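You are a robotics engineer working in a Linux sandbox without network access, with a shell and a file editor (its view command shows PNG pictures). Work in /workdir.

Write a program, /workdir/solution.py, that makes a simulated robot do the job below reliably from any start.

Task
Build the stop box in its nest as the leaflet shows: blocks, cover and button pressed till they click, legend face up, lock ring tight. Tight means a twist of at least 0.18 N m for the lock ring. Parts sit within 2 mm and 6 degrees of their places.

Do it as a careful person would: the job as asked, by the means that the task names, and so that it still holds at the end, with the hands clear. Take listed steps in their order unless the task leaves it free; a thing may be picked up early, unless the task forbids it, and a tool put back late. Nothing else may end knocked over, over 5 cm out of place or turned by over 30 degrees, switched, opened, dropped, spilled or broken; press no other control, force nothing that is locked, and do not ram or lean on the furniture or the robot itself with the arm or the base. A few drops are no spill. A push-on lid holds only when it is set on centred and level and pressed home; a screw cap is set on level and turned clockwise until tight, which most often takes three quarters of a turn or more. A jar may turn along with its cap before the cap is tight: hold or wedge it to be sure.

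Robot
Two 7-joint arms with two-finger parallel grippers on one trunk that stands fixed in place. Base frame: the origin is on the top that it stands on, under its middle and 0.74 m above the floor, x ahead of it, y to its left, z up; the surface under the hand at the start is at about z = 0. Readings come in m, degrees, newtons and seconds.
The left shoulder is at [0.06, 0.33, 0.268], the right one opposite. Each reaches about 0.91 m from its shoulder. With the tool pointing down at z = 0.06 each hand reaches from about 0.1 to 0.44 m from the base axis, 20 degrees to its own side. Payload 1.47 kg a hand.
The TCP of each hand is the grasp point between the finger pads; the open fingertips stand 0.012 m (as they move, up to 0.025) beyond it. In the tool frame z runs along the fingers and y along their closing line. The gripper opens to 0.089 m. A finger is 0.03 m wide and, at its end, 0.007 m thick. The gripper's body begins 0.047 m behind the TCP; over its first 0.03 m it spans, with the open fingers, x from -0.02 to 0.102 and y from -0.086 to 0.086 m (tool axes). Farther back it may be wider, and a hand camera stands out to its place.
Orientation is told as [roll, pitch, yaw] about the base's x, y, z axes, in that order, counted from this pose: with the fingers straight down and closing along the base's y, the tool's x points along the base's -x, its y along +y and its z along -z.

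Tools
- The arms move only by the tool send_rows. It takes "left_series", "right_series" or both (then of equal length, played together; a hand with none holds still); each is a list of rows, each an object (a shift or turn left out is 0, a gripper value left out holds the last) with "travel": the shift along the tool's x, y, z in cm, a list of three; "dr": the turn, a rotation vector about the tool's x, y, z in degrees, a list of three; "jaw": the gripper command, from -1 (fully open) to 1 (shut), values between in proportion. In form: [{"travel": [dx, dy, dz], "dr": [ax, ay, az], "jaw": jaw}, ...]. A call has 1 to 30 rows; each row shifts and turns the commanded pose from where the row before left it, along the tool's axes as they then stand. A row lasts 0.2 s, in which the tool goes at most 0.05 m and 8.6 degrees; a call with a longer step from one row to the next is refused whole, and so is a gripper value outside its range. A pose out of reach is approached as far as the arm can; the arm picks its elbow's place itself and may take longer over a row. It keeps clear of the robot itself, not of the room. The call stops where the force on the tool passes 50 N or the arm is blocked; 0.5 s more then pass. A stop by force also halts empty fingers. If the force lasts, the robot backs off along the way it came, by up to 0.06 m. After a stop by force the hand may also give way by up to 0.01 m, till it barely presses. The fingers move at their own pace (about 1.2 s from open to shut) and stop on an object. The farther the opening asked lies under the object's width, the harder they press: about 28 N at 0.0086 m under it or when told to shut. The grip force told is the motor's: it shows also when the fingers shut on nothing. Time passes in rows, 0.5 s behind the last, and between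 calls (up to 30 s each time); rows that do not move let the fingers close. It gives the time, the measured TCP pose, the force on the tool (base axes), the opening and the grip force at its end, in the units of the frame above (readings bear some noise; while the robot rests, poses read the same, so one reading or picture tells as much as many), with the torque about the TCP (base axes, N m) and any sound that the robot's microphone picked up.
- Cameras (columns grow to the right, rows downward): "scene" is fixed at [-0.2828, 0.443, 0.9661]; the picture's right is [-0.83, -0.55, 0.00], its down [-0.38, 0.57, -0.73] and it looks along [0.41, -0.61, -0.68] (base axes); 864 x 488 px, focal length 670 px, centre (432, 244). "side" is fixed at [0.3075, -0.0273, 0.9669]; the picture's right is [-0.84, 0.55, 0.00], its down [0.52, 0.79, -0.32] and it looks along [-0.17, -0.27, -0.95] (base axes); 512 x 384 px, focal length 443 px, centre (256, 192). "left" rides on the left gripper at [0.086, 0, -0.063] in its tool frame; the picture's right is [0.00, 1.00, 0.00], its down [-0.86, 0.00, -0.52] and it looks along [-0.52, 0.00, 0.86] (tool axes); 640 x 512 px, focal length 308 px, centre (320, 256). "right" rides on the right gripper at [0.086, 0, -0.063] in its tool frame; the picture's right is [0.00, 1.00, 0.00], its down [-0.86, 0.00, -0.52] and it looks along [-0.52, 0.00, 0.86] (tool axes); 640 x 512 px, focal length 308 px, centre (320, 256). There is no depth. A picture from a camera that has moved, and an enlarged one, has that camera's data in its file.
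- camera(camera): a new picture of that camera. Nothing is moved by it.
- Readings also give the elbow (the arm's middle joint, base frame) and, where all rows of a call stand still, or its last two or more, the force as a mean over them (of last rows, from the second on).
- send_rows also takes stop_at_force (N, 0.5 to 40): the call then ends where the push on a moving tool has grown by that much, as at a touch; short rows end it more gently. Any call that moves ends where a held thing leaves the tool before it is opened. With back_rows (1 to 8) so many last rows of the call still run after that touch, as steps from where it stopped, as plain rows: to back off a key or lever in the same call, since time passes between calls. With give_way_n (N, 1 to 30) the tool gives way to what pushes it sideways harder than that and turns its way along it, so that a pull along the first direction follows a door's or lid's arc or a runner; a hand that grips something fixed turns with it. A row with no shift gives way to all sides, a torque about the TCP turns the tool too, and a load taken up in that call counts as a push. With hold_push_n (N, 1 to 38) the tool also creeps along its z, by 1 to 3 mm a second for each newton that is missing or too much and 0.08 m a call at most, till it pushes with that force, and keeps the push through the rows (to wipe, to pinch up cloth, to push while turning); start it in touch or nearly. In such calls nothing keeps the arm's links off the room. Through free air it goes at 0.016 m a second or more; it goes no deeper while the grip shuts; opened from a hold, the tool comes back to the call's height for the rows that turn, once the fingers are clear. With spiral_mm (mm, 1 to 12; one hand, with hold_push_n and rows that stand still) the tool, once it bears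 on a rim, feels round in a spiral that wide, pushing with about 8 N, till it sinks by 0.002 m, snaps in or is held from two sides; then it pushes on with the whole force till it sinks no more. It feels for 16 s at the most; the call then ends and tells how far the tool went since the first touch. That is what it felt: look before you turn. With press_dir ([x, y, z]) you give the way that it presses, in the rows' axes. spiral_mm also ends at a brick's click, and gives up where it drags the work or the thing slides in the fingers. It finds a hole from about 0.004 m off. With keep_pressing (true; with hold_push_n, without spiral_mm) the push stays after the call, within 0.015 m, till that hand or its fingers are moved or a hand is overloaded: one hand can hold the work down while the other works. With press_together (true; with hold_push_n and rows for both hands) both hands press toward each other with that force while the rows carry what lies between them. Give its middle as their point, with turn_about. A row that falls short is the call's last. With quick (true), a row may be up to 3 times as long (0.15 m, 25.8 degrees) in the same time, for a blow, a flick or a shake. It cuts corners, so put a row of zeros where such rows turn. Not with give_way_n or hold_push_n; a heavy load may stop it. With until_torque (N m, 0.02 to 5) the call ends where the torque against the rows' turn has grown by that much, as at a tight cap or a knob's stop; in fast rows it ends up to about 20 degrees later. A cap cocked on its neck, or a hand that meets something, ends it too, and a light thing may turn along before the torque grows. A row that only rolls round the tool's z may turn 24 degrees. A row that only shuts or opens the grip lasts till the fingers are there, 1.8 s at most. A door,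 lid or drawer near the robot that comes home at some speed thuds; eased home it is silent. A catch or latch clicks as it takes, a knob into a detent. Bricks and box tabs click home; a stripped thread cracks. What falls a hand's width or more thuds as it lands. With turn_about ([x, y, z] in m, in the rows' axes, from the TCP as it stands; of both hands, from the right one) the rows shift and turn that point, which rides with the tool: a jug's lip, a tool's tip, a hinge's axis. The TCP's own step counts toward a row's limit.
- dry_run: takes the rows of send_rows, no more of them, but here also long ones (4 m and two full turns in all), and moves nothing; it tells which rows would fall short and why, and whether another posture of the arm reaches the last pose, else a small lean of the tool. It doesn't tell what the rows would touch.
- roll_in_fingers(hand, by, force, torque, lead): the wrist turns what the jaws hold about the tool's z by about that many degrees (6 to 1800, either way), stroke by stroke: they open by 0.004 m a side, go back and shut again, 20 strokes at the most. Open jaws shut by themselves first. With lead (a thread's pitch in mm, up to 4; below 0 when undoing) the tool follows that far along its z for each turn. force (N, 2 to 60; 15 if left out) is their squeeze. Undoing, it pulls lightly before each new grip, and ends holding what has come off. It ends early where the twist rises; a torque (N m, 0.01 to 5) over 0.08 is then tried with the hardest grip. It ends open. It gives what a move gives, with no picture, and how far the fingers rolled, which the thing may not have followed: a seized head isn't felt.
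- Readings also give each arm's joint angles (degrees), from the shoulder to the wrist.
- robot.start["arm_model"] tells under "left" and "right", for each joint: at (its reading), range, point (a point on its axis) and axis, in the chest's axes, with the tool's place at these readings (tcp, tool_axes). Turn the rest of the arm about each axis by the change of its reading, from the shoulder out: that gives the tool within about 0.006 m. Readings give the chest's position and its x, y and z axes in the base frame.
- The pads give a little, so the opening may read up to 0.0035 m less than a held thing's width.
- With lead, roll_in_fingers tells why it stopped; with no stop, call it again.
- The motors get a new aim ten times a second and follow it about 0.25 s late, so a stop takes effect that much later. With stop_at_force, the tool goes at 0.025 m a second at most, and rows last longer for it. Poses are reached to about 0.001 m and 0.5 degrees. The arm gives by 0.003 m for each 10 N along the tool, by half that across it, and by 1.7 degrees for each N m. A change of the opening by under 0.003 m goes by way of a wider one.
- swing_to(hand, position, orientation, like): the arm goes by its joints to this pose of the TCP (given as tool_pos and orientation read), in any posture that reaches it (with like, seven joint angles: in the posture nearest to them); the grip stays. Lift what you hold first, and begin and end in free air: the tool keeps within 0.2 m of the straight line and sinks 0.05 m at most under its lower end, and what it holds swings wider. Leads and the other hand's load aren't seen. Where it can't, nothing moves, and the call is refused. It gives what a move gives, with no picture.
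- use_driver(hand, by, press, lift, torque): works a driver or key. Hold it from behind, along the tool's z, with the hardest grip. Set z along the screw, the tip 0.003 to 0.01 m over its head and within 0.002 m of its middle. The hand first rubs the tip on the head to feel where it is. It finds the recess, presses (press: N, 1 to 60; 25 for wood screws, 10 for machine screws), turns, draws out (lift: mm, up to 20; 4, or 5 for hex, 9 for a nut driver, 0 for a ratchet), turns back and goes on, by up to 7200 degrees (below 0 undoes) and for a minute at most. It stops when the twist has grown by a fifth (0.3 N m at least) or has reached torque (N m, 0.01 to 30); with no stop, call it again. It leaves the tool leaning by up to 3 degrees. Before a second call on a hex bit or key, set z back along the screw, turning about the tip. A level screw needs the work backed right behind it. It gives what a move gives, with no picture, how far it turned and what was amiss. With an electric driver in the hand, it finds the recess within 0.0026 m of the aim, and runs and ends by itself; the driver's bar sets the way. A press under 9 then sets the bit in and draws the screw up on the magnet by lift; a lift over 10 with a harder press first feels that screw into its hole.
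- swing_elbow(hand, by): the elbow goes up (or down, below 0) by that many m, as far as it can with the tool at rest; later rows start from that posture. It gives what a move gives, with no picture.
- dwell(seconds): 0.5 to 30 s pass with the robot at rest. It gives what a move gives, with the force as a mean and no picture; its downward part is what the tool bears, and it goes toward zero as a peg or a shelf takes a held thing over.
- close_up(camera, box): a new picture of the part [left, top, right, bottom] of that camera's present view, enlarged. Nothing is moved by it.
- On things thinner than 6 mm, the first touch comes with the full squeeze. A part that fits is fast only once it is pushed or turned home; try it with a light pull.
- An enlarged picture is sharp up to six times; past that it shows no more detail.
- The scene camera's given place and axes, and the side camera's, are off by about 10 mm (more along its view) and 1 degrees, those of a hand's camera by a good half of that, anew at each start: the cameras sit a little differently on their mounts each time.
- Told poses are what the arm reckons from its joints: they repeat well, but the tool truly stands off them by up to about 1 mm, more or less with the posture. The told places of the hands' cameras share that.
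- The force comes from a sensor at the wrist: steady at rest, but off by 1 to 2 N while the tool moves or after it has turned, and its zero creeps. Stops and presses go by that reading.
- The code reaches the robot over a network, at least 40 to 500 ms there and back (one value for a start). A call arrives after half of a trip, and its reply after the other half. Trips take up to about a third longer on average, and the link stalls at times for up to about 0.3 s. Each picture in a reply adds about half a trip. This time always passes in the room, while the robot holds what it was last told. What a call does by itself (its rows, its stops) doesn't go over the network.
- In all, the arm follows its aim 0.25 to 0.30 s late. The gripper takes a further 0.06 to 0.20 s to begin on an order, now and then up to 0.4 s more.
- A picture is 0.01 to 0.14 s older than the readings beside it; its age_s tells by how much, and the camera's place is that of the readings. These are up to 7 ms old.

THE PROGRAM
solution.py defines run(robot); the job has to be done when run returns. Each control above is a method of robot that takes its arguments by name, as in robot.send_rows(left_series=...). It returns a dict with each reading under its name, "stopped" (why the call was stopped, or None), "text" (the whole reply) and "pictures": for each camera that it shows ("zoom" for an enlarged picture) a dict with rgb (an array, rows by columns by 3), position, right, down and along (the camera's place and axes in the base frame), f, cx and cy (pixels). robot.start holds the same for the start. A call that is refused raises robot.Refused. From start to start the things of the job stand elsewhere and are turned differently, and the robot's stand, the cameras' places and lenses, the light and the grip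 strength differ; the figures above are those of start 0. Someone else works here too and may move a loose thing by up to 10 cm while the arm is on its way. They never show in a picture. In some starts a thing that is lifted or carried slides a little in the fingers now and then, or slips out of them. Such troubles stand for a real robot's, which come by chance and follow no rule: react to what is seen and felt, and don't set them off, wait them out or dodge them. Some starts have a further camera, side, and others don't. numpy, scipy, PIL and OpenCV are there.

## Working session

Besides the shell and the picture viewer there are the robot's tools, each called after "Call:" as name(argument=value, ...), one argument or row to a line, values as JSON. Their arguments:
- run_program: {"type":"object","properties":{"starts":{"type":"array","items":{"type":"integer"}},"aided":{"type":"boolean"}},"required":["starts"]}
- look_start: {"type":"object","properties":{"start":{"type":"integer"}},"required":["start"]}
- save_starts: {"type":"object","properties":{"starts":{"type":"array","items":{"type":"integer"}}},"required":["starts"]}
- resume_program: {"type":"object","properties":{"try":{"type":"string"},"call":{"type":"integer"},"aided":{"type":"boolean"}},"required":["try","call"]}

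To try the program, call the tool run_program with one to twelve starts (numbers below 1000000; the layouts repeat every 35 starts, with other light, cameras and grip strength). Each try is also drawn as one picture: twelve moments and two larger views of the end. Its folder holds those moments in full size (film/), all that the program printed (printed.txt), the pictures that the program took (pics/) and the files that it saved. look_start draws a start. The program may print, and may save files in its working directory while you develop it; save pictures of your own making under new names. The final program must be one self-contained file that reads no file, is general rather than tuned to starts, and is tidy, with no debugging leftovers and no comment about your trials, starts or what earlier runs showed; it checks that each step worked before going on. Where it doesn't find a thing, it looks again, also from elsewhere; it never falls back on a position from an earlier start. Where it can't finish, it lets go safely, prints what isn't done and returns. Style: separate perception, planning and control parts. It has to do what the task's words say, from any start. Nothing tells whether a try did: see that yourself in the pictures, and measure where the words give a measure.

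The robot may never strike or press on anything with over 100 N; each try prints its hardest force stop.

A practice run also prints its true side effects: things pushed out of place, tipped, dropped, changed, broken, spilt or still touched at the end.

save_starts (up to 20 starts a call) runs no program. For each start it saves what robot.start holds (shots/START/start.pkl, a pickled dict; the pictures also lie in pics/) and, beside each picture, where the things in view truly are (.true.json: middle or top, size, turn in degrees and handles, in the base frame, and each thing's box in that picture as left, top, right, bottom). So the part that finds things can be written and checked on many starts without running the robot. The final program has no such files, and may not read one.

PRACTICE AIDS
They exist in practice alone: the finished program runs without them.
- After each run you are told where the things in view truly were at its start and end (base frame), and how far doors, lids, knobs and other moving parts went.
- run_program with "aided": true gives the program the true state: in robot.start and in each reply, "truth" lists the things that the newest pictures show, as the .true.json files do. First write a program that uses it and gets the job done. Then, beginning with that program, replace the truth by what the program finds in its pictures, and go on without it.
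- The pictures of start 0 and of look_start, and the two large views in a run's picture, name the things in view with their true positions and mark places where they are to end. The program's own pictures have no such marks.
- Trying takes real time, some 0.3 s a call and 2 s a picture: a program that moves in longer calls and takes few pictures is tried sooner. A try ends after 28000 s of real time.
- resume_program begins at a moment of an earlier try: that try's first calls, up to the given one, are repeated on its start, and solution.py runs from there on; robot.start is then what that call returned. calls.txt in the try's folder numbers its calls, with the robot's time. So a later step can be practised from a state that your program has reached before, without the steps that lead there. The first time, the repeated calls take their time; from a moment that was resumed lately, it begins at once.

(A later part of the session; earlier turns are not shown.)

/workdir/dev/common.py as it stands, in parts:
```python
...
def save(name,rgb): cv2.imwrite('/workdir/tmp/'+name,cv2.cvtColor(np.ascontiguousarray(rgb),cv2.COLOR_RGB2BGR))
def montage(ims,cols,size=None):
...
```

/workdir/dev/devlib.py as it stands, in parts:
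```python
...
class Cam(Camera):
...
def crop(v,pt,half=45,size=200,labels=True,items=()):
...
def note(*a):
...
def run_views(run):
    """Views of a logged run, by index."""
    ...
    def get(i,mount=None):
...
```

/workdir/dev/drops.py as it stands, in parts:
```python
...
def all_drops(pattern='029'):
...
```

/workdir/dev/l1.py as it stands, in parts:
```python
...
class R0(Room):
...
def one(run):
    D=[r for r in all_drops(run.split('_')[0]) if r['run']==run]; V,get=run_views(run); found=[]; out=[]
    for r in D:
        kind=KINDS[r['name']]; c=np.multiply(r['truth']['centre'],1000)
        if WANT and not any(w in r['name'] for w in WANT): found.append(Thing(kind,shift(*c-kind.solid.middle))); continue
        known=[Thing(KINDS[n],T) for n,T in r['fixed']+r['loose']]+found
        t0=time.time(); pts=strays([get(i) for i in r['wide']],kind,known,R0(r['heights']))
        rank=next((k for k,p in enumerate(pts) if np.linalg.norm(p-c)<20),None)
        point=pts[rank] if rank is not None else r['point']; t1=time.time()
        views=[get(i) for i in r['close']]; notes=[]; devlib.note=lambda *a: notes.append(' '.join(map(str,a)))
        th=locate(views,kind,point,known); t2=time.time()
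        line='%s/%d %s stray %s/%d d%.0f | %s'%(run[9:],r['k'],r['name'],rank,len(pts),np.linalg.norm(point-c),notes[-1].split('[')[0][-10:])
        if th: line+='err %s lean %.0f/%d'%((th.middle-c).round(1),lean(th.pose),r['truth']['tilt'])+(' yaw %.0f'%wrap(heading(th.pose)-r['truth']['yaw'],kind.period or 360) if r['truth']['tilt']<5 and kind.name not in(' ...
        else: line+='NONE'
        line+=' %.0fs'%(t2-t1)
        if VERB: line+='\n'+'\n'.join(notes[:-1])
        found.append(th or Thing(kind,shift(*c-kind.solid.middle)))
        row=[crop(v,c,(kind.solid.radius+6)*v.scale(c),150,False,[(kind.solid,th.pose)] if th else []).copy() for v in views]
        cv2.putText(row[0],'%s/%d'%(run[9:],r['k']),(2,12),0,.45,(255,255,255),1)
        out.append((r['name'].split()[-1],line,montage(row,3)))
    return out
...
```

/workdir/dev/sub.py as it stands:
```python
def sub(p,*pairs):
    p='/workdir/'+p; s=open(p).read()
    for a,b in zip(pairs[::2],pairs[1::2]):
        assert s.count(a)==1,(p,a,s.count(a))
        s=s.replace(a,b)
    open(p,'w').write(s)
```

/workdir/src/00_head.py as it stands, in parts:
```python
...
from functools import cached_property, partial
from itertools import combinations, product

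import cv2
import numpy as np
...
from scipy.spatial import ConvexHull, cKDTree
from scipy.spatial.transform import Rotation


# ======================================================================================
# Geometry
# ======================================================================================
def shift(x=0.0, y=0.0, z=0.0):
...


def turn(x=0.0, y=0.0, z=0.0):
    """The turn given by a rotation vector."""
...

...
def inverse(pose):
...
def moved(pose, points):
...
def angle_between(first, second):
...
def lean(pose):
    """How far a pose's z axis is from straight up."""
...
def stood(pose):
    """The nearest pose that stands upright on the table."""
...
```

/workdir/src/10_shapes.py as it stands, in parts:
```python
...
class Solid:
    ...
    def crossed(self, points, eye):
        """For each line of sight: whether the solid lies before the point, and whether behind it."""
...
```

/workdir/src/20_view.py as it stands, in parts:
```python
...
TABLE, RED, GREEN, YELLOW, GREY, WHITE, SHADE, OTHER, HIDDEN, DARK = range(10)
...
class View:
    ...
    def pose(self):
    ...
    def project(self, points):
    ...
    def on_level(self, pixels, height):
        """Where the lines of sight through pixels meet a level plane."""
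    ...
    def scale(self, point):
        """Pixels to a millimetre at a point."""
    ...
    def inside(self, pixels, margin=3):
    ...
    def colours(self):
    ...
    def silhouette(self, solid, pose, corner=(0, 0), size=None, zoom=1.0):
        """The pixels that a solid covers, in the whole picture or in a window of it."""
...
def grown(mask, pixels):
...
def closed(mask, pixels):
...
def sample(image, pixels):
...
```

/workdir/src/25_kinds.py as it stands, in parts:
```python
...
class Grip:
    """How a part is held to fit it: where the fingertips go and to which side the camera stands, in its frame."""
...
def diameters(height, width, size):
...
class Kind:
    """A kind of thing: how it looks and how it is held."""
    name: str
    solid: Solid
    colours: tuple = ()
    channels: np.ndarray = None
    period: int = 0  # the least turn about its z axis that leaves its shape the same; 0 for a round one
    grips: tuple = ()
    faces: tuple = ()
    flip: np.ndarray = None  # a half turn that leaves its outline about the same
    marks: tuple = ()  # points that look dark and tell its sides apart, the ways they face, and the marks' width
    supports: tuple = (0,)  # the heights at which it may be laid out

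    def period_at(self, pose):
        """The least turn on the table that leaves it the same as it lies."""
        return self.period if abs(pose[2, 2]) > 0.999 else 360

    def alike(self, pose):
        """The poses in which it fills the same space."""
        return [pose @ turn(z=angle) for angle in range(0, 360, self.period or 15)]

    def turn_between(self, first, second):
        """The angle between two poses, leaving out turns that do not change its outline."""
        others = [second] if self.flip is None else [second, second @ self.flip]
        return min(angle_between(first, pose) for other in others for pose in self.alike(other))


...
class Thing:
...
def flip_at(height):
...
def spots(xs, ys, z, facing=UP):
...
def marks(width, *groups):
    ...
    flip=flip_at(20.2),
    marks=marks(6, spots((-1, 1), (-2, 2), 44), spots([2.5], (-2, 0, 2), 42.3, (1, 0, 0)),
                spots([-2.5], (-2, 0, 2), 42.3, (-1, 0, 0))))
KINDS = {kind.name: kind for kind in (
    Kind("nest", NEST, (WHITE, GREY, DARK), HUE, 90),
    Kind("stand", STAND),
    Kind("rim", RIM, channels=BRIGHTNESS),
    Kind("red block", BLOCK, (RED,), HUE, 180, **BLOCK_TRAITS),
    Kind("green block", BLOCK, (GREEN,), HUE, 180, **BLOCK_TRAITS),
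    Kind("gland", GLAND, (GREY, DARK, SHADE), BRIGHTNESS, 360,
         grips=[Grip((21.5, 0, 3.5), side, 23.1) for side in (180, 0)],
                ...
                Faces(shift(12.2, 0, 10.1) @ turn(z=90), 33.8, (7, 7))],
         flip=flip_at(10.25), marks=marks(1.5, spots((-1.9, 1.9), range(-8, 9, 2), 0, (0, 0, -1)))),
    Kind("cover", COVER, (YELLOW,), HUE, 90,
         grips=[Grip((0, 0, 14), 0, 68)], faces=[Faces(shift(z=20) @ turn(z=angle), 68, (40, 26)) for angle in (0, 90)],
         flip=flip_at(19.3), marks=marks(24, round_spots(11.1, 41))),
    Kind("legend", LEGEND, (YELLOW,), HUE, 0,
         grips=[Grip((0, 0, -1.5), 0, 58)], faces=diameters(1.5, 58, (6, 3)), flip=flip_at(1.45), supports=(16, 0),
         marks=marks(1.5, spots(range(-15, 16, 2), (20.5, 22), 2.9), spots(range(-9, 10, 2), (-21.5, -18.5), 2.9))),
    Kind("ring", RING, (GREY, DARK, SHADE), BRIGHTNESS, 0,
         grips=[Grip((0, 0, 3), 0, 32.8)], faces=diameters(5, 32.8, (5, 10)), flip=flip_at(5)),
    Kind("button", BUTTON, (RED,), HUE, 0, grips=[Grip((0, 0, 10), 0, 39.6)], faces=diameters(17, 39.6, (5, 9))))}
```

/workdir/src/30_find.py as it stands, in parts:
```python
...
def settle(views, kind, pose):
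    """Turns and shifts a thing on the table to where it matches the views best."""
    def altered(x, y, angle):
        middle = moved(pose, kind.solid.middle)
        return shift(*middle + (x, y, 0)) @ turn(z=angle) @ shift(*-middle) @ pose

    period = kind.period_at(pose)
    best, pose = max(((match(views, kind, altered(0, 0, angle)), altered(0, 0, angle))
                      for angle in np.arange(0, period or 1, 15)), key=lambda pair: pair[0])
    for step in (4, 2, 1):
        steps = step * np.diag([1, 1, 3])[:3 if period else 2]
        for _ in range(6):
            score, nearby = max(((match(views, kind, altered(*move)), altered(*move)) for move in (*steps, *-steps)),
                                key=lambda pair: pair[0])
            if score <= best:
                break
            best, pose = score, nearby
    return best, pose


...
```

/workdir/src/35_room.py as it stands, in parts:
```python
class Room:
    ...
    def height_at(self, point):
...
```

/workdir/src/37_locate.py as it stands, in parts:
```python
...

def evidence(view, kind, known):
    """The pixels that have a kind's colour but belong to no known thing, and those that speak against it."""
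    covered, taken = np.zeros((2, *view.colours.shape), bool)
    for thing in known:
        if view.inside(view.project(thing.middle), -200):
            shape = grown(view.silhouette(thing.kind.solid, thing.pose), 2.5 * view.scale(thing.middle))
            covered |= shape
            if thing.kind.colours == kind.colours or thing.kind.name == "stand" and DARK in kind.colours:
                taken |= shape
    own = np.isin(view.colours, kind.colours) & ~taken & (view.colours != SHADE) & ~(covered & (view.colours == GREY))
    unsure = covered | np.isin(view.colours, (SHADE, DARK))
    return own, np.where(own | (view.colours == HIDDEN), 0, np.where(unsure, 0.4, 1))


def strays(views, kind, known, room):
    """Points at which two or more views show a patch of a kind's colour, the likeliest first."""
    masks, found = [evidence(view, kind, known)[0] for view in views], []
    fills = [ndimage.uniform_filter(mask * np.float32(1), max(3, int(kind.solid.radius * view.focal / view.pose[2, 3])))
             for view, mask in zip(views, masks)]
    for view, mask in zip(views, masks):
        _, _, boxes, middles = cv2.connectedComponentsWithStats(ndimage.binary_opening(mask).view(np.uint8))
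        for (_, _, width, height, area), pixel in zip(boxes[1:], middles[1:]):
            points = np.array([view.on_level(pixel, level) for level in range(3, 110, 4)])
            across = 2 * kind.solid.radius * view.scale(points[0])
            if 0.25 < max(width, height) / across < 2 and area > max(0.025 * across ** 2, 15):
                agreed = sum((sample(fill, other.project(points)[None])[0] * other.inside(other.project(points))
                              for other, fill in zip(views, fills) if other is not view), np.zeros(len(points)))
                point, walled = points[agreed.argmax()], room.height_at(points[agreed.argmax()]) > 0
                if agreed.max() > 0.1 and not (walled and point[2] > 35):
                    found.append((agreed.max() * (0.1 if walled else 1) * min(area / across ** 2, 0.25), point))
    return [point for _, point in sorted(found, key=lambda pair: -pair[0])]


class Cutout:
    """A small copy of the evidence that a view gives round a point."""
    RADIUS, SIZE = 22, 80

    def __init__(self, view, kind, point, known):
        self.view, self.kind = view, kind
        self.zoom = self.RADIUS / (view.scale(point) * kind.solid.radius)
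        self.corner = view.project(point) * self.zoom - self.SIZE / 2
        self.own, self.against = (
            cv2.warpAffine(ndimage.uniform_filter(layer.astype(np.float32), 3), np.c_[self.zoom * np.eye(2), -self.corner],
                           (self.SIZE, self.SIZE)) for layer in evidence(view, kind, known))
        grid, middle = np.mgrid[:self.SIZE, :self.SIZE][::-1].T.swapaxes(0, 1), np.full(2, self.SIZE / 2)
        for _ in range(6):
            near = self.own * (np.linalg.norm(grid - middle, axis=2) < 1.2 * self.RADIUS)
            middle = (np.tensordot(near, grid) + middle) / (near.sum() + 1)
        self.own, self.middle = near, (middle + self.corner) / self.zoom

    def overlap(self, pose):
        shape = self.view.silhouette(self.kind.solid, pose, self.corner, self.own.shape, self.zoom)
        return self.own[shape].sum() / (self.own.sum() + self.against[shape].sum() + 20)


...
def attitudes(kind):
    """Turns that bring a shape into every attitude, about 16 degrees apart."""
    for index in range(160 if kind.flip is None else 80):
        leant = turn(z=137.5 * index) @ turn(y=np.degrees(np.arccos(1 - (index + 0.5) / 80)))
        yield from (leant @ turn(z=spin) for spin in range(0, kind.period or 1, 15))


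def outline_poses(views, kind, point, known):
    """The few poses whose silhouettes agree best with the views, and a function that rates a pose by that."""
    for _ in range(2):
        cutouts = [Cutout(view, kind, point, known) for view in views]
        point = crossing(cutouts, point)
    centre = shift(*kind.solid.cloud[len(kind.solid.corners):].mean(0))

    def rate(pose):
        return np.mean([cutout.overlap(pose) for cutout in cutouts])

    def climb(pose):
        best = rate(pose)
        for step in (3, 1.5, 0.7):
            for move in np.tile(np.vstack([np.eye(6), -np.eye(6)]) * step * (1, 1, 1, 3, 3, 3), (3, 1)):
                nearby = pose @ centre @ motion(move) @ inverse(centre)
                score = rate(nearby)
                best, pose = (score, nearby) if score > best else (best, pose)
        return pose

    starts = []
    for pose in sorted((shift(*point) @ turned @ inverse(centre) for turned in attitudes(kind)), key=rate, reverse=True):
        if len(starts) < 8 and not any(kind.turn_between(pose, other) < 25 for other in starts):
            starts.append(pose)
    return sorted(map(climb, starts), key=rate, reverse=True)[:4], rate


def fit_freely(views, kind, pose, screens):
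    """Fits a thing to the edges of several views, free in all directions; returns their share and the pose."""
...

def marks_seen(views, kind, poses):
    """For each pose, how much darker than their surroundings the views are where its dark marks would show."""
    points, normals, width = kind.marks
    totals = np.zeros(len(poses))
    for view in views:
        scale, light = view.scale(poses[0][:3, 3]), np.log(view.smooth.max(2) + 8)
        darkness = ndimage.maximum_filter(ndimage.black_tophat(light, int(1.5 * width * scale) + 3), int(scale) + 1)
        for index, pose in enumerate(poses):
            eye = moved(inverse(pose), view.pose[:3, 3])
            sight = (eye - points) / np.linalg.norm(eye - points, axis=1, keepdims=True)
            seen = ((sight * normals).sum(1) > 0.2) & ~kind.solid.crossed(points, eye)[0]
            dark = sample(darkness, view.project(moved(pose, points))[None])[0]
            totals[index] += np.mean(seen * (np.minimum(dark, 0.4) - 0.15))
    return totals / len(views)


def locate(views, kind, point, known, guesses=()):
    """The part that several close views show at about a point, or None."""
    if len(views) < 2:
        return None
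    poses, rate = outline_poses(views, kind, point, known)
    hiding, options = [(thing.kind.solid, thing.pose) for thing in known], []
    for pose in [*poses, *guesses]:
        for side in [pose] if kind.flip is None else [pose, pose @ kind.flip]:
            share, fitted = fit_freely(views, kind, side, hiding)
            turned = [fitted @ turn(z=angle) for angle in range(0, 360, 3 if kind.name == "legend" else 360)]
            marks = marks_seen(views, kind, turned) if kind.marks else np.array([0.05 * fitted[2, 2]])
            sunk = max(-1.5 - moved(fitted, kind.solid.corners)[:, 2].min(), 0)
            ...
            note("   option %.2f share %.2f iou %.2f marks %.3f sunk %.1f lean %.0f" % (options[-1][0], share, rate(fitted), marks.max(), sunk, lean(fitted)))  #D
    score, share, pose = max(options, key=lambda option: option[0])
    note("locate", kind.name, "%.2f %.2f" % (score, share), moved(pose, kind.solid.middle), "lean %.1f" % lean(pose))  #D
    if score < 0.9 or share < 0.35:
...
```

View /workdir/tmp/o.png

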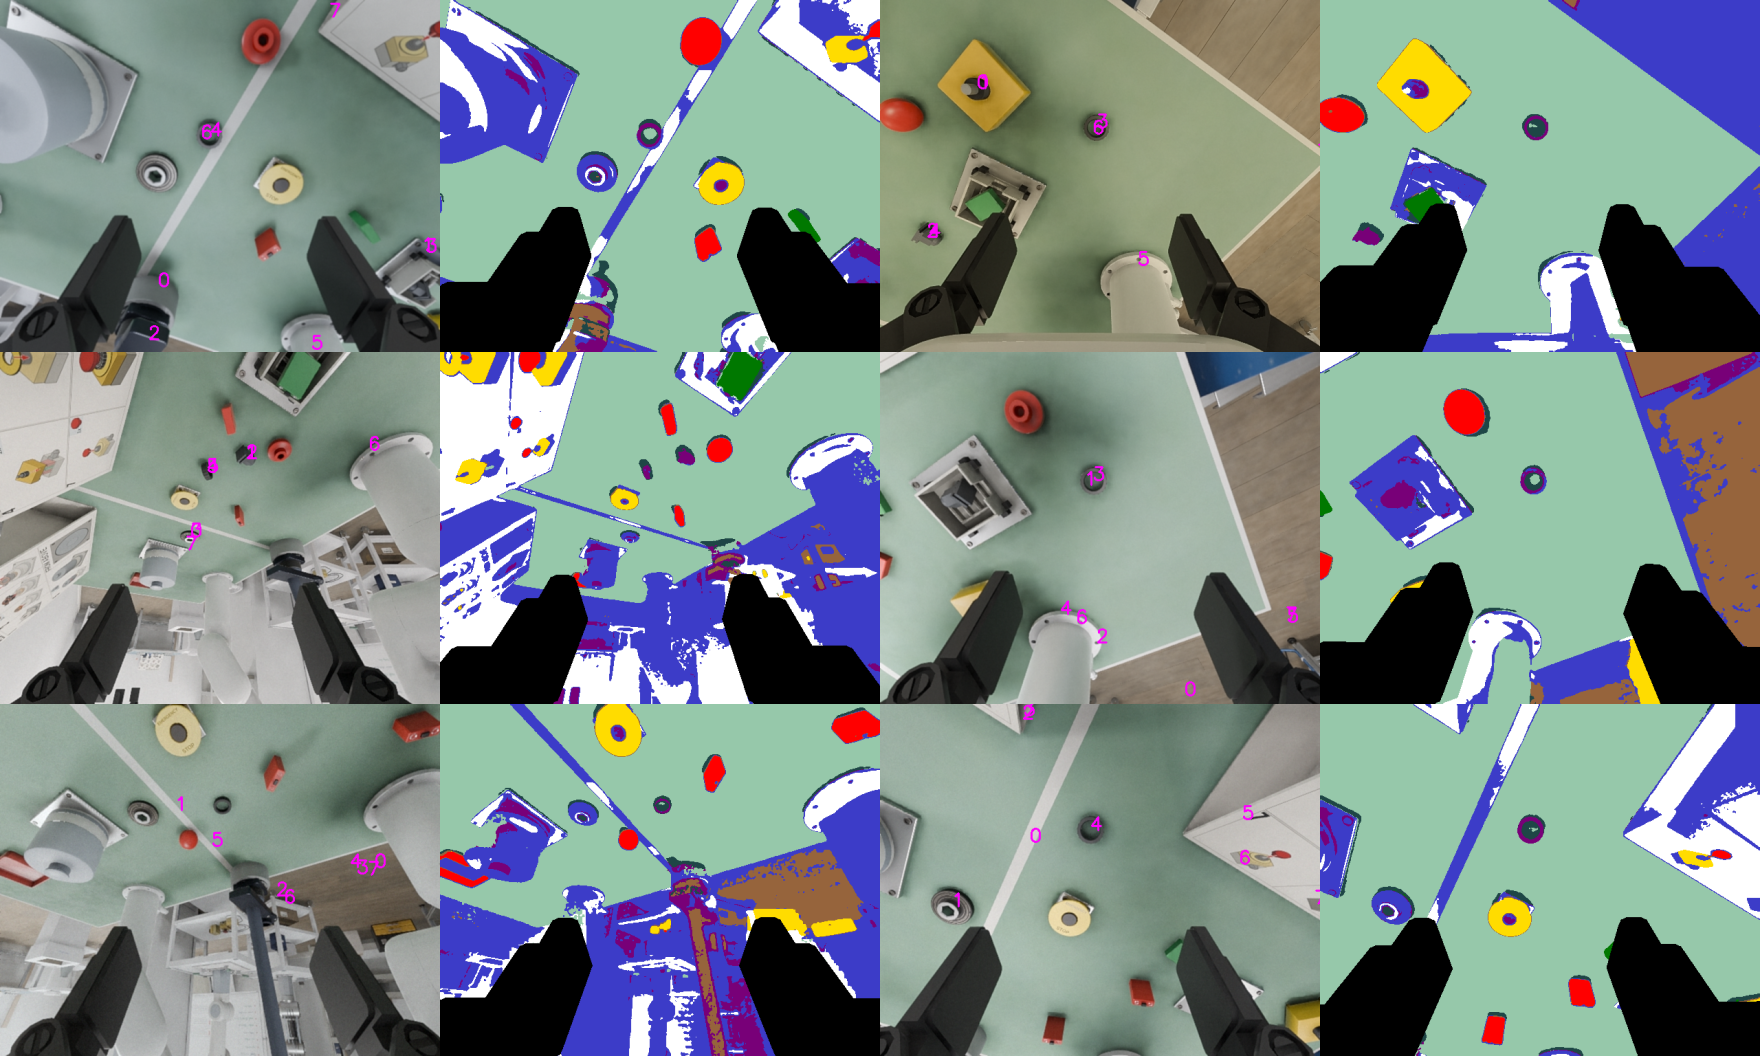

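```bash
cd /workdir/dev && python3 - <<'E'
from sub import sub
s=open('/workdir/src/37_locate.py').read()
a=s.index('def evidence'); b=s.index('class Cutout')
s=s[:a]+'''def evidence(view, kind, known):
    """The pixels of a kind's main colour that belong to no known thing, and how much the others speak against it."""
    own, unsure = view.colours == kind.colours[0], np.isin(view.colours, (*kind.colours, SHADE, DARK))
    for thing in known:
        if view.inside(view.project(thing.middle), -200):
            shape = grown(view.silhouette(thing.kind.solid, thing.pose), 2.5 * view.scale(thing.middle))
            unsure |= shape
            if thing.kind.colours[:1] == kind.colours[:1]:
                own &= ~shape
    return own, np.where(own | (view.colours == HIDDEN), 0, np.where(unsure, 0.4, 1))


def strays(views, kind, known):
    """Points at which two or more views show a patch of a kind's colour, each with how plainly they do."""
    masks, radius = [evidence(view, kind, known)[0] for view in views], kind.solid.radius
    fills = [ndimage.uniform_filter(mask * np.float32(1), int(1.5 * radius * view.focal / view.pose[2, 3]))
             for view, mask in zip(views, masks)]
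    for view, mask in zip(views, masks):
        _, _, boxes, middles = cv2.connectedComponentsWithStats(closed(mask, 2).view(np.uint8))
        for (_, _, width, height, area), pixel in zip(boxes[1:], middles[1:]):
            points = np.array([view.on_level(pixel, level) for level in range(3, 110, 4)])
            across = 2 * radius * view.scale(points[0])
            if 0.25 < max(width, height) / across < 2 and area > max(0.025 * across ** 2, 15):
                agreed = sum((sample(fill, other.project(points)[None])[0] * other.inside(other.project(points))
                              for other, fill in zip(views, fills) if other is not view), np.zeros(len(points)))
                if agreed.max() > 0.06:
                    yield agreed.max() * min(area / across ** 2, 0.25), points[agreed.argmax()]


'''+s[b:]
s=s.replace('''    for index in range(160 if kind.flip is None else 80):''','''    for index in range(80 if kind.period else 160):''')
s=s.replace('''    poses, rate = outline_poses(views, kind, point, known)
''','''    point = max(strays(views, kind, known), default=(0, point),
                key=lambda stray: stray[0] / (20 + np.linalg.norm((stray[1] - point)[:2])))[1]
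    poses, rate = outline_poses(views, kind, point, known)
''')
s=s.replace('''for side in [pose] if kind.flip is None else [pose, pose @ kind.flip]:''','''for side in (pose, pose @ kind.flip):''')
open('/workdir/src/37_locate.py','w').write(s)
sub('src/25_kinds.py','GLAND, (GREY, DARK, SHADE)','GLAND, (DARK, GREY, SHADE)','RING, (GREY, DARK, SHADE)','RING, (DARK, GREY, SHADE)',
'''HUE, 0, grips=[Grip((0, 0, 10), 0, 39.6)], faces=diameters(17, 39.6, (5, 9))))}''','''HUE, 0,
         grips=[Grip((0, 0, 10), 0, 39.6)], faces=diameters(17, 39.6, (5, 9)),
         flip=flip_at(17.5), marks=marks(11, spots((-2, 2), (-2, 2), 0, (0, 0, -1)))))}''',
'''        others = [second] if self.flip is None else [second, second @ self.flip]
        return min(angle_between(first, pose) for other in others for pose in self.alike(other))
''','''        return min(angle_between(first, pose) for side in (second, second @ self.flip) for pose in self.alike(side))
''','    colours: tuple = ()\n','    colours: tuple = ()  # the main one first\n')
sub('dev/l1.py',"pts=strays([get(i) for i in r['wide']],kind,known,R0(r['heights']))","R=R0(r['heights']); pts=[p for _,p in sorted(strays([get(i) for i in r['wide']],kind,known),key=lambda q:-q[0]*(0.1 if R.height_at(q[1]) else 1))]","np.linalg.norm(p-c)<20","np.linalg.norm(p-c)<25")
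E
OMP_NUM_THREADS=1 python3 l1.py 029 button ring gland cover legend;  OMP_NUM_THREADS=1 python3 l1.py 029 block -v | grep -A8 "^0/7\|^21/1\|^21/6"
```

```text
0/4 button stray 0/3 d8 | 2.53 0.83 err [ 0.9 -0.  -0.7] lean 178/180 2s
21/4 button stray 0/6 d4 | 2.14 0.74 err [ 0.2 -1.3  0.6] lean 88/90 2s
24/3 button stray 0/2 d7 | 2.46 0.77 err [-0.6 -0.4 -0.8] lean 179/180 2s
29/4 button stray None/0 d5 | 2.47 0.81 err [ 0.   0.3 -2. ] lean 179/180 2s
4/4 button stray 0/3 d10 | 1.80 0.89 err [ 0.1 -0.5  1. ] lean 56/53 2s
7/4 button stray 0/2 d2 | 2.53 0.84 err [-1.4  0.2 -1.3] lean 180/180 2s
9/4 button stray None/3 d5 | 2.47 0.81 err [-0.2 -0.1 -2. ] lean 178/180 2s
0/2 cover stray 0/2 d20 | 2.22 0.96 err [-0.2 -1.2  2.1] lean 0/0 yaw 0 2s
2/1 cover stray 0/4 d16 | 2.13 0.89 err [-0.7  0.2  2.1] lean 0/0 yaw -0 2s
21/2 cover stray 0/2 d5 | 1.74 0.82 err [-0.3  2.9 -2.8] lean 137/137 2s
24/1 cover stray 0/4 d16 | 2.14 0.92 err [-0.1 -0.2  2.1] lean 0/0 yaw -0 2s
29/2 cover stray 0/2 d16 | 2.15 0.92 err [-0.4  0.6  2.1] lean 0/0 yaw 0 2s
4/2 cover stray 0/4 d12 | 1.78 0.75 err [ 1.7  1.9 -2.5] lean 135/137 2s
7/2 cover stray 0/4 d16 | 2.22 0.98 err [-1.6  0.   2.1] lean 0/0 yaw -0 2s
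9/2 cover stray 0/2 d16 | 2.23 1.00 err [-1.1  0.8  2.1] lean 0/0 yaw 0 2s
0/0 gland stray 0/3 d7 | 1.73 0.53 err [-0.4 -1.2  2.8] lean 157/60 BAD 3s
21/0 gland stray 0/2 d3 | 1.63 0.62 err [0.1 0.4 0.1] lean 177/60 BAD 3s
29/0 gland stray 0/4 d6 | 1.70 0.80 err [ 0.1 -0.3 -0.8] lean 59/59 3s
4/0 gland stray 0/5 d4 | 1.52 0.53 err [ 0.9 -0.8 -0.6] lean 97/0 yaw -1 BAD 3s
7/0 gland stray 0/5 d3 | 1.73 0.84 err [-1.4 -0.2  0.1] lean 0/0 yaw 0 2s
9/0 gland stray 0/3 d3 | 1.14 0.58 err [-0.3 -0.5 -1.8] lean 107/178 BAD 3s
0/6 legend stray 0/2 d5 | 2.31 0.93 err [ 0.8  0.3 -0.6] lean 0/0 yaw 0 3s
2/4 legend stray 0/3 d2 | 1.92 0.94 err [ 0.3 -0.1  0.9] lean 90/90 2s
21/5 legend stray 0/3 d4 | 2.45 1.00 err [ 0.3  0.7 -0.6] lean 0/0 yaw 1 3s
24/5 legend stray 0/4 d3 | 2.17 0.75 err [-0.2 -0.1 -0.6] lean 0/0 yaw 1 3s
29/6 legend stray 0/2 d4 | 2.35 1.00 err [-0.1  0.1 -0.6] lean 0/0 yaw -0 2s
4/6 legend stray 0/4 d3 | 2.36 1.00 err [-0.1 -0.2 -0.6] lean 0/0 yaw 1 2s
7/6 legend stray 0/2 d3 | 2.42 1.00 err [-0.7 -0.8 -0.6] lean 0/0 yaw 0 3s
0/5 ring stray 1/11 d4 | 1.81 0.93 err [ 0.7 -0.2  0. ] lean 0/0 1s
2/3 ring stray 1/6 d2 | 1.65 0.89 err [ 0.2 -0.  -0. ] lean 0/0 1s
24/4 ring stray 3/13 d2 | 1.65 0.88 err [-0.3 -0.3 -0.1] lean 90/90 1s
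29/5 ring stray 0/6 d7 | 1.73 0.94 err [ 0.2 -0.3  0. ] lean 0/0 1s
4/5 ring stray 2/8 d2 | 1.79 0.96 err [0.  0.5 0. ] lean 0/0 1s
7/5 ring stray 0/4 d6 | 1.83 0.92 err [-1.3 -1.   0. ] lean 0/0 1s
9/5 ring stray 0/2 d3 | 1.63 0.88 err [0.7 0.6 0. ] lean 0/180 BAD 1s
0/7 red block stray 0/2 d3 | 2.08 0.83 err [ 4.7 -1.1 -1. ] lean 90/90 2s
   option 1.83 share 0.82 iou 0.92 marks 0.026 sunk 0.0 lean 90
   option 2.08 share 0.83 iou 0.92 marks 0.108 sunk 0.0 lean 90
   option 1.83 share 0.83 iou 0.92 marks 0.026 sunk 0.0 lean 90
   option 2.08 share 0.83 iou 0.92 marks 0.108 sunk 0.0 lean 90
   option 2.08 share 0.83 iou 0.92 marks 0.108 sunk 0.0 lean 90
   option 1.83 share 0.82 iou 0.92 marks 0.026 sunk 0.0 lean 90
   option 2.08 share 0.83 iou 0.92 marks 0.108 sunk 0.0 lean 90
   option 1.83 share 0.83 iou 0.92 marks 0.026 sunk 0.0 lean 90
--
21/1 green block stray 0/2 d2 | 2.15 0.99 err [ 3.8 -0.7  1.3] lean 78/101 BAD 2s
   option 2.15 share 0.99 iou 0.95 marks 0.071 sunk 0.0 lean 78
   option 2.07 share 0.99 iou 0.95 marks 0.046 sunk 0.0 lean 102
   option 2.07 share 0.99 iou 0.95 marks 0.046 sunk 0.0 lean 102
   option 2.15 share 0.98 iou 0.95 marks 0.071 sunk 0.0 lean 78
   option 2.15 share 0.99 iou 0.95 marks 0.071 sunk 0.0 lean 78
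   option 2.07 share 0.98 iou 0.95 marks 0.046 sunk 0.0 lean 102
   option 2.15 share 0.99 iou 0.95 marks 0.071 sunk 0.0 lean 78
   option 2.07 share 0.99 iou 0.95 marks 0.046 sunk 0.0 lean 102
--
21/6 red block stray 0/2 d3 | 1.94 1.00 err [ 2.8 -0.9  0.6] lean 90/90 2s
   option 1.94 share 1.00 iou 0.86 marks 0.025 sunk 0.0 lean 90
   option 1.92 share 0.99 iou 0.86 marks 0.025 sunk 0.0 lean 90
   option 1.92 share 0.99 iou 0.86 marks 0.025 sunk 0.0 lean 90
   option 1.94 share 1.00 iou 0.86 marks 0.025 sunk 0.0 lean 90
   option 1.92 share 0.99 iou 0.86 marks 0.025 sunk 0.0 lean 90
   option 1.94 share 1.00 iou 0.86 marks 0.025 sunk 0.0 lean 90
   option 1.93 share 0.98 iou 0.87 marks 0.025 sunk 0.0 lean 90
   option 1.92 share 0.98 iou 0.87 marks 0.025 sunk 0.0 lean 91
```

```bash
cd /workdir/dev && python3 - <<'E'
from sub import sub
s=open('/workdir/src/37_locate.py').read()
a=s.index('def evidence'); b=s.index('def strays')
s=s[:a]+'''def evidence(view, kind, known):
    """The pixels of a kind's colour that belong to no known thing, and how much the others speak against it."""
    own, covered = view.colours == kind.colours[0], np.zeros(view.colours.shape, bool)
    for thing in known:
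        if view.inside(view.project(thing.middle), -200):
            shape = grown(view.silhouette(thing.kind.solid, thing.pose), 2.5 * view.scale(thing.middle))
            covered |= shape
            if thing.kind.colours[:1] == kind.colours[:1]:
                own &= ~shape
    if GREY in kind.colours:
        own |= (view.colours == GREY) & ~covered & grown(ndimage.binary_opening(own), 5 * view.focal / view.pose[2, 3])
    unsure = covered | np.isin(view.colours, (*kind.colours, SHADE, DARK))
    return own, np.where(own | (view.colours == HIDDEN), 0, np.where(unsure, 0.4, 1))


'''+s[b:]
a=s.index('def marks_seen')
s=s[:a]+'''def darkness(view, width):
    """How much each pixel looks like part of a dark mark that many pixels wide; with no width, like black plastic."""
    if not width:
        return np.select([view.colours == DARK, view.colours == GREY], [1, 0.6]).astype(np.float32)
    depth = ndimage.black_tophat(np.log(view.smooth.max(2) + 8), int(1.5 * width) + 3)
    return np.minimum(ndimage.maximum_filter(depth, 4) / 0.4, 1)


def marks_seen(views, kind, poses):
    """For each pose, how dark the views are where its marks would show; 0 if they would be hidden."""
    points, normals, width = kind.marks
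    totals = np.zeros(len(poses))
    for view in views:
        dark = darkness(view, width * view.scale(poses[0][:3, 3]))
        for index, pose in enumerate(poses):
            eye = moved(inverse(pose), view.pose[:3, 3])
            sight = (eye - points) / np.linalg.norm(eye - points, axis=1, keepdims=True)
            seen = ((sight * normals).sum(1) > 0.2) & ~kind.solid.crossed(points, eye)[0]
            totals[index] += np.mean(seen * (sample(dark, view.project(moved(pose, points))[None])[0] - 0.4))
    return totals / len(views)


def locate(views, kind, point, known, guesses=()):
    """The part that several close views show at about a point, or None."""
    if len(views) < 2:
        return None
    point = max(strays(views, kind, known), default=(0, point),
                key=lambda stray: stray[0] / (20 + np.linalg.norm((stray[1] - point)[:2])))[1]
    poses, rate = outline_poses(views, kind, point, known)
    hiding = [(thing.kind.solid, thing.pose) for thing in known]

    def fitted(pose):
        share, pose = fit_freely(views, kind, pose, hiding)
        sunk = max(-1.5 - moved(pose, kind.solid.corners)[:, 2].min(), 0)
        note("   option share %.2f iou %.2f sunk %.1f lean %.0f" % (share, rate(pose), sunk, lean(pose)))  #D
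        return share + rate(pose) - 0.05 * sunk, pose

    def with_marks(score, pose):
        turned = [pose @ turn(z=angle) for angle in range(0, 360, 3 if kind.lettered else 360)]
        marks = marks_seen(views, kind, turned) if kind.marks else np.array([0.1 * pose[2, 2]])
        note("   marks %.2f lean %.0f" % (marks.max(), lean(pose)))  #D
        return score + 1.2 * marks.max(), turned[marks.argmax()]

    best = max(map(fitted, [*(pose @ roll for pose in poses for roll in kind.rolls), *guesses]), key=first)
    score, pose = max(with_marks(*best), with_marks(*fitted(best[1] @ kind.flip)), key=first)
    note("locate", kind.name, "%.2f %.2f" % (score, best[0]), moved(pose, kind.solid.middle), "lean %.1f" % lean(pose))  #D
    if best[0] < 1.1:
        return None
    return Thing(kind, stood(pose)) if lean(pose) < 4 and abs(pose[2, 3]) < 2.5 else Thing(kind, pose, exact=True)


'''
s=s.replace('key=rate, reverse=True)[:4], rate','key=rate, reverse=True)[:3], rate')
open('/workdir/src/37_locate.py','w').write(s)
sub('src/00_head.py','from itertools import combinations, product\n','from itertools import combinations, product\nfrom operator import itemgetter\n',
'''from scipy.spatial.transform import Rotation

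''','''from scipy.spatial.transform import Rotation

first = itemgetter(0)

''')
sub('src/25_kinds.py','marks=marks(6, spots((-1, 1)','marks=marks(0, spots((-1, 1)','marks(24, round','marks(0, round',
'''    marks: tuple''','''    rolls: tuple = (np.eye(4),)  # other turns that hardly change its outline
    marks: tuple''',
'''    supports: tuple = (0,)''','''    lettered: bool = False
    supports: tuple = (0,)''',
'supports=(16, 0),','supports=(16, 0),\n         lettered=True,',
'''         flip=flip_at(10.25), marks''','''         rolls=[shift(z=10.25) @ turn(x=angle) @ shift(z=-10.25) for angle in range(0, 180, 15)],
         flip=flip_at(10.25), marks''')
E
grep -n "first" ../src/*.py | grep -v '"""' | cut -c1-140 | head -40
OMP_NUM_THREADS=1 python3 l1.py 029 | cut -c1-100 | awk '/BAD|NONE|gland|^0\/7|^21\/6|ring/'
```

```text
../src/00_head.py:21:first = itemgetter(0)
../src/00_head.py:57:def turn_between(first, second):
../src/00_head.py:59:    return Rotation.from_matrix(first[:3, :3].T @ second[:3, :3]).as_rotvec(degrees=True)
../src/00_head.py:62:def angle_between(first, second):
../src/00_head.py:63:    return np.linalg.norm(turn_between(first, second))
../src/00_head.py:66:def distance(first, second):
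../src/00_head.py:67:    return np.linalg.norm(first[:3, 3] - second[:3, 3])
../src/00_head.py:70:def blend(first, second, share):
../src/00_head.py:71:    between = first @ turn(*turn_between(first, second) * share)
../src/00_head.py:72:    between[:3, 3] += (second[:3, 3] - first[:3, 3]) * share
../src/20_view.py:18:def commonest(first, second):
../src/20_view.py:19:    counts, firsts, seconds = np.histogram2d(first, second, 120, ((-0.8, 0.4), (-0.6, 0.6)))
../src/20_view.py:21:    return firsts[row:row + 2].mean(), seconds[column:column + 2].mean()
../src/25_kinds.py:39:    colours: tuple = ()  # the main one first
../src/25_kinds.py:58:    def turn_between(self, first, second):
../src/25_kinds.py:60:        return min(angle_between(first, pose) for side in (second, second @ self.flip) for pose in self.alike(side))
../src/30_find.py:83:    def together(first, second):
../src/30_find.py:84:        return np.linalg.norm((first.middle - second.middle)[:2]) < 22
../src/37_locate.py:159:    best = max(map(fitted, [*(pose @ roll for pose in poses for roll in kind.rolls), *guesses]), key=first)
../src/37_locate.py:160:    score, pose = max(with_marks(*best), with_marks(*fitted(best[1] @ kind.flip)), key=first)
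../src/45_plan.py:213:            apart = min(np.linalg.norm(first[2] - second[2]) for first, second in combinations(choice, 2))
../src/45_plan.py:233:            first, last = (at_height(pose, max(height, pose[2, 3])) for pose in (start, goal))
../src/45_plan.py:235:            for stops in ([], [aside(first)], [aside(last)], [aside(first), aside(last)]):
../src/45_plan.py:236:                poses = [first, *stops, last]
../src/50_arm.py:68:        for first in range(0, len(rows), 30):
../src/50_arm.py:69:            if self.send(rows[first:first + 30], **options)["stopped"]:
0/7 red block stray 0/2 d3 | 1.88 1.76 err [ 1.2  0.  -1.1] lean 90/90 1s
21/6 red block stray 0/2 d3 | 1.81 1.86 err [ 2.8 -0.9  0.6] lean 90/90 1s
0/0 gland stray 0/3 d7 | 1.71 1.71 err [ 0.3 -1.   0.8] lean 60/60 4s
21/0 gland stray 0/2 d3 | 1.60 1.60 err [0.3 0.1 0.5] lean 60/60 5s
29/0 gland stray 0/4 d6 | 1.70 1.70 err [ 0.1 -0.3 -0.8] lean 59/59 4s
4/0 gland stray 0/6 d4 | 1.70 1.70 err [ 0.6 -0.2  0.7] lean 0/0 yaw -1 4s
7/0 gland stray 0/7 d3 | 1.73 1.73 err [-1.4 -0.2  0.1] lean 0/0 yaw 0 5s
9/0 gland stray 0/4 d6 | 2.42 1.73 err [-0.2  0.4 -1. ] lean 178/178 5s
0/5 ring stray 2/11 d3 | 1.82 1.70 err [ 0.7 -0.2  0. ] lean 0/0 1s
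2/3 ring stray 1/6 d2 | 1.73 1.61 err [ 0.2  0.  -0. ] lean 0/0 1s
24/4 ring stray 2/17 d2 | 1.73 1.72 err [-0.3 -0.3 -0.1] lean 90/90 1s
29/5 ring stray 0/4 d7 | 1.80 1.68 err [ 0.2 -0.3  0. ] lean 0/0 1s
4/5 ring stray 3/7 d2 | 1.80 1.68 err [0.  0.5 0. ] lean 0/0 1s
7/5 ring stray 0/4 d6 | 1.80 1.68 err [-1.3 -1.1  0. ] lean 0/0 1s
9/5 ring stray 0/4 d3 | 1.76 1.64 err [0.7 0.6 0. ] lean 0/180 BAD 1s
```

```bash
cd /workdir/dev && sed -i 's/^first = itemgetter(0)/SCORE = itemgetter(0)  # of a pair that begins with its score/' ../src/00_head.py && sed -i 's/key=first)/key=SCORE)/; s/key=lambda pair: pair\[0\]/key=SCORE/; s/key=lambda option: option\[0\]/key=SCORE/; s/key=lambda pair: -pair\[0\]/key=SCORE, reverse=True/' ../src/*.py && python3 - <<'E'
from drops import *
r=[r for r in all_drops() if r['run']=='029_start21' and r['k']==6][0]
V,get=run_views(r['run']); c=np.multiply(r['truth']['centre'],1000); kind=KINDS[r['name']]
views=[get(i) for i in r['close']]; known=[Thing(KINDS[n],T) for n,T in r['fixed']+r['loose']]
th=locate(views,kind,r['point'],known)
save('o.png',montage([crop(v,c,35*v.scale(c),350,True,[(kind.solid,th.pose)]) for v in views],3))
E
```

```text
(no output)
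```

View /workdir/tmp/o.png

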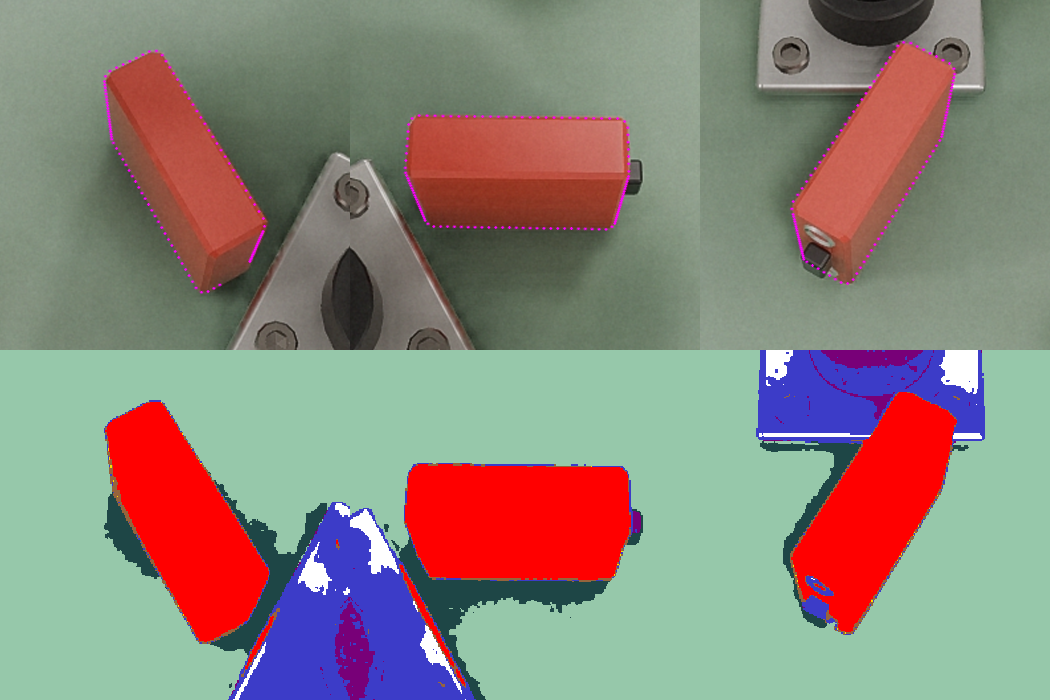

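```bash
cd /workdir/dev && python3 - <<'E'
from sub import sub
sub('src/25_kinds.py','''    marks=marks(0, spots((-1, 1), (-2, 2), 44), spots([2.5], (-2, 0, 2), 42.3, (1, 0, 0)),
                spots([-2.5], (-2, 0, 2), 42.3, (-1, 0, 0))))''','''    marks=marks(0, spots((-1, 1), (-2, 2), 44), *(spots([2.5 * way], (-2, 0, 2), 42, (way, 0, 0)) for way in (1, -1)),
                *(spots((-1.2, 0, 1.2), [4 * way], 42, (0, way, 0)) for way in (1, -1))))''')
sub('src/37_locate.py','np.select([view.colours == DARK, view.colours == GREY], [1, 0.6])','np.select([view.colours == colour for colour in (DARK, GREY, SHADE)], [1, 0.7, 0.4])')
E
OMP_NUM_THREADS=1 python3 l1.py 029 block cover -v | grep -v option | awk '/block|cover/{if(l)print l; l=$1" "$2" "$3" "substr($0,index($0,"err"),40)} /marks/{l=l" | "$2} END{print l}'
```

```text
0/1 green block err [0.8 0.1 0.3] lean 90/90 1s | 0.04 | -0.10
0/3 red block err [ 0.5 -0.3  0.1] lean 90/90 1s | 0.03 | -0.09
0/7 red block err [ 1.2  0.  -1.1] lean 90/90 1s | -0.08 | 0.04
2/0 green block err [-0.4  0.  -0. ] lean 91/90 1s | 0.11 | -0.00
2/2 red block err [-0.3  0.1  0.2] lean 90/90 1s | -0.14 | 0.04
2/5 red block err [-0.6 -0.4 -0. ] lean 0/0 yaw -0 1s | 0.04 | 0.00
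21/1 green block err [ 0.3 -0.   0.6] lean 102/101 1s | 0.06 | 0.00
21/3 red block err [ 1.2 -0.5  0. ] lean 0/0 yaw 1 1s | 0.04 | 0.00
21/6 red block err [-0.3  0.9  0.6] lean 90/90 1s | -0.03 | -0.00
24/0 green block err [-0.7 -0.3  0.4] lean 66/66 1s | 0.23 | -0.02
24/2 red block err [-0.1 -0.6  1. ] lean 162/162 1s | -0.20 | 0.00
24/6 red block err [-0.5 -0.3 -0.9] lean 90/90 0s | 0.05 | -0.03
29/1 green block err [ 0.4  0.  -0.8] lean 90/90 1s | 0.08 | -0.03
29/3 red block err [-0.2 -0.6 -0.4] lean 89/90 1s | -0.04 | 0.02
29/7 red block err [ 0.  -0.1 -0. ] lean 0/0 yaw -0 1s | 0.08 | 0.00
4/1 green block err [0.2 0.4 0.2] lean 90/90 1s | 0.11 | -0.10
4/3 red block err [-0.1 -0.  -0. ] lean 0/0 yaw -0 1s | 0.05 | 0.00
4/7 red block err [0.4 0.  0. ] lean 0/0 yaw -0 1s | 0.05 | 0.00
7/1 green block err [-1.  -0.8 -0.1] lean 91/90 1s | 0.07 | -0.10
7/3 red block err [-0.3 -0.5 -0. ] lean 0/0 yaw -1 1s | 0.06 | 0.00
7/7 red block err [-0.2 -0.5 -0.2] lean 89/90 1s | 0.15 | 0.07
9/1 green block err [-0.   0.2 -0.2] lean 89/90 1s | 0.08 | -0.10
9/3 red block err [-1.2 -0.4  0. ] lean 0/0 yaw 0 1s | 0.04 | 0.00
9/6 red block err [-0.5  0.1 -0.5] lean 90/90 1s | 0.02 | -0.08
0/2 cover stray err [-0.2 -1.2  2.1] lean 0/0 yaw 0 1s | 0.04 | 0.00
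2/1 cover stray err [-0.7  0.2  2.1] lean 0/0 yaw -0 1s | 0.02 | 0.00
21/2 cover stray err [-0.3  2.9 -2.8] lean 137/137 1s | -0.18 | 0.00
24/1 cover stray err [-0.1 -0.2  2.1] lean 0/0 yaw -0 1s | 0.07 | 0.00
29/2 cover stray err [-0.4  0.6  2.1] lean 0/0 yaw 0 1s | -0.01 | 0.00
4/2 cover stray err [ 1.7  1.9 -2.5] lean 135/137 1s | -0.06 | -0.03
7/2 cover stray err [-1.6  0.1  2.1] lean 0/0 yaw -0 1s | 0.04 | 0.00
9/2 cover stray err [-1.1  0.8  2.1] lean 0/0 yaw 0 1s | 0.07 | 0.00
```

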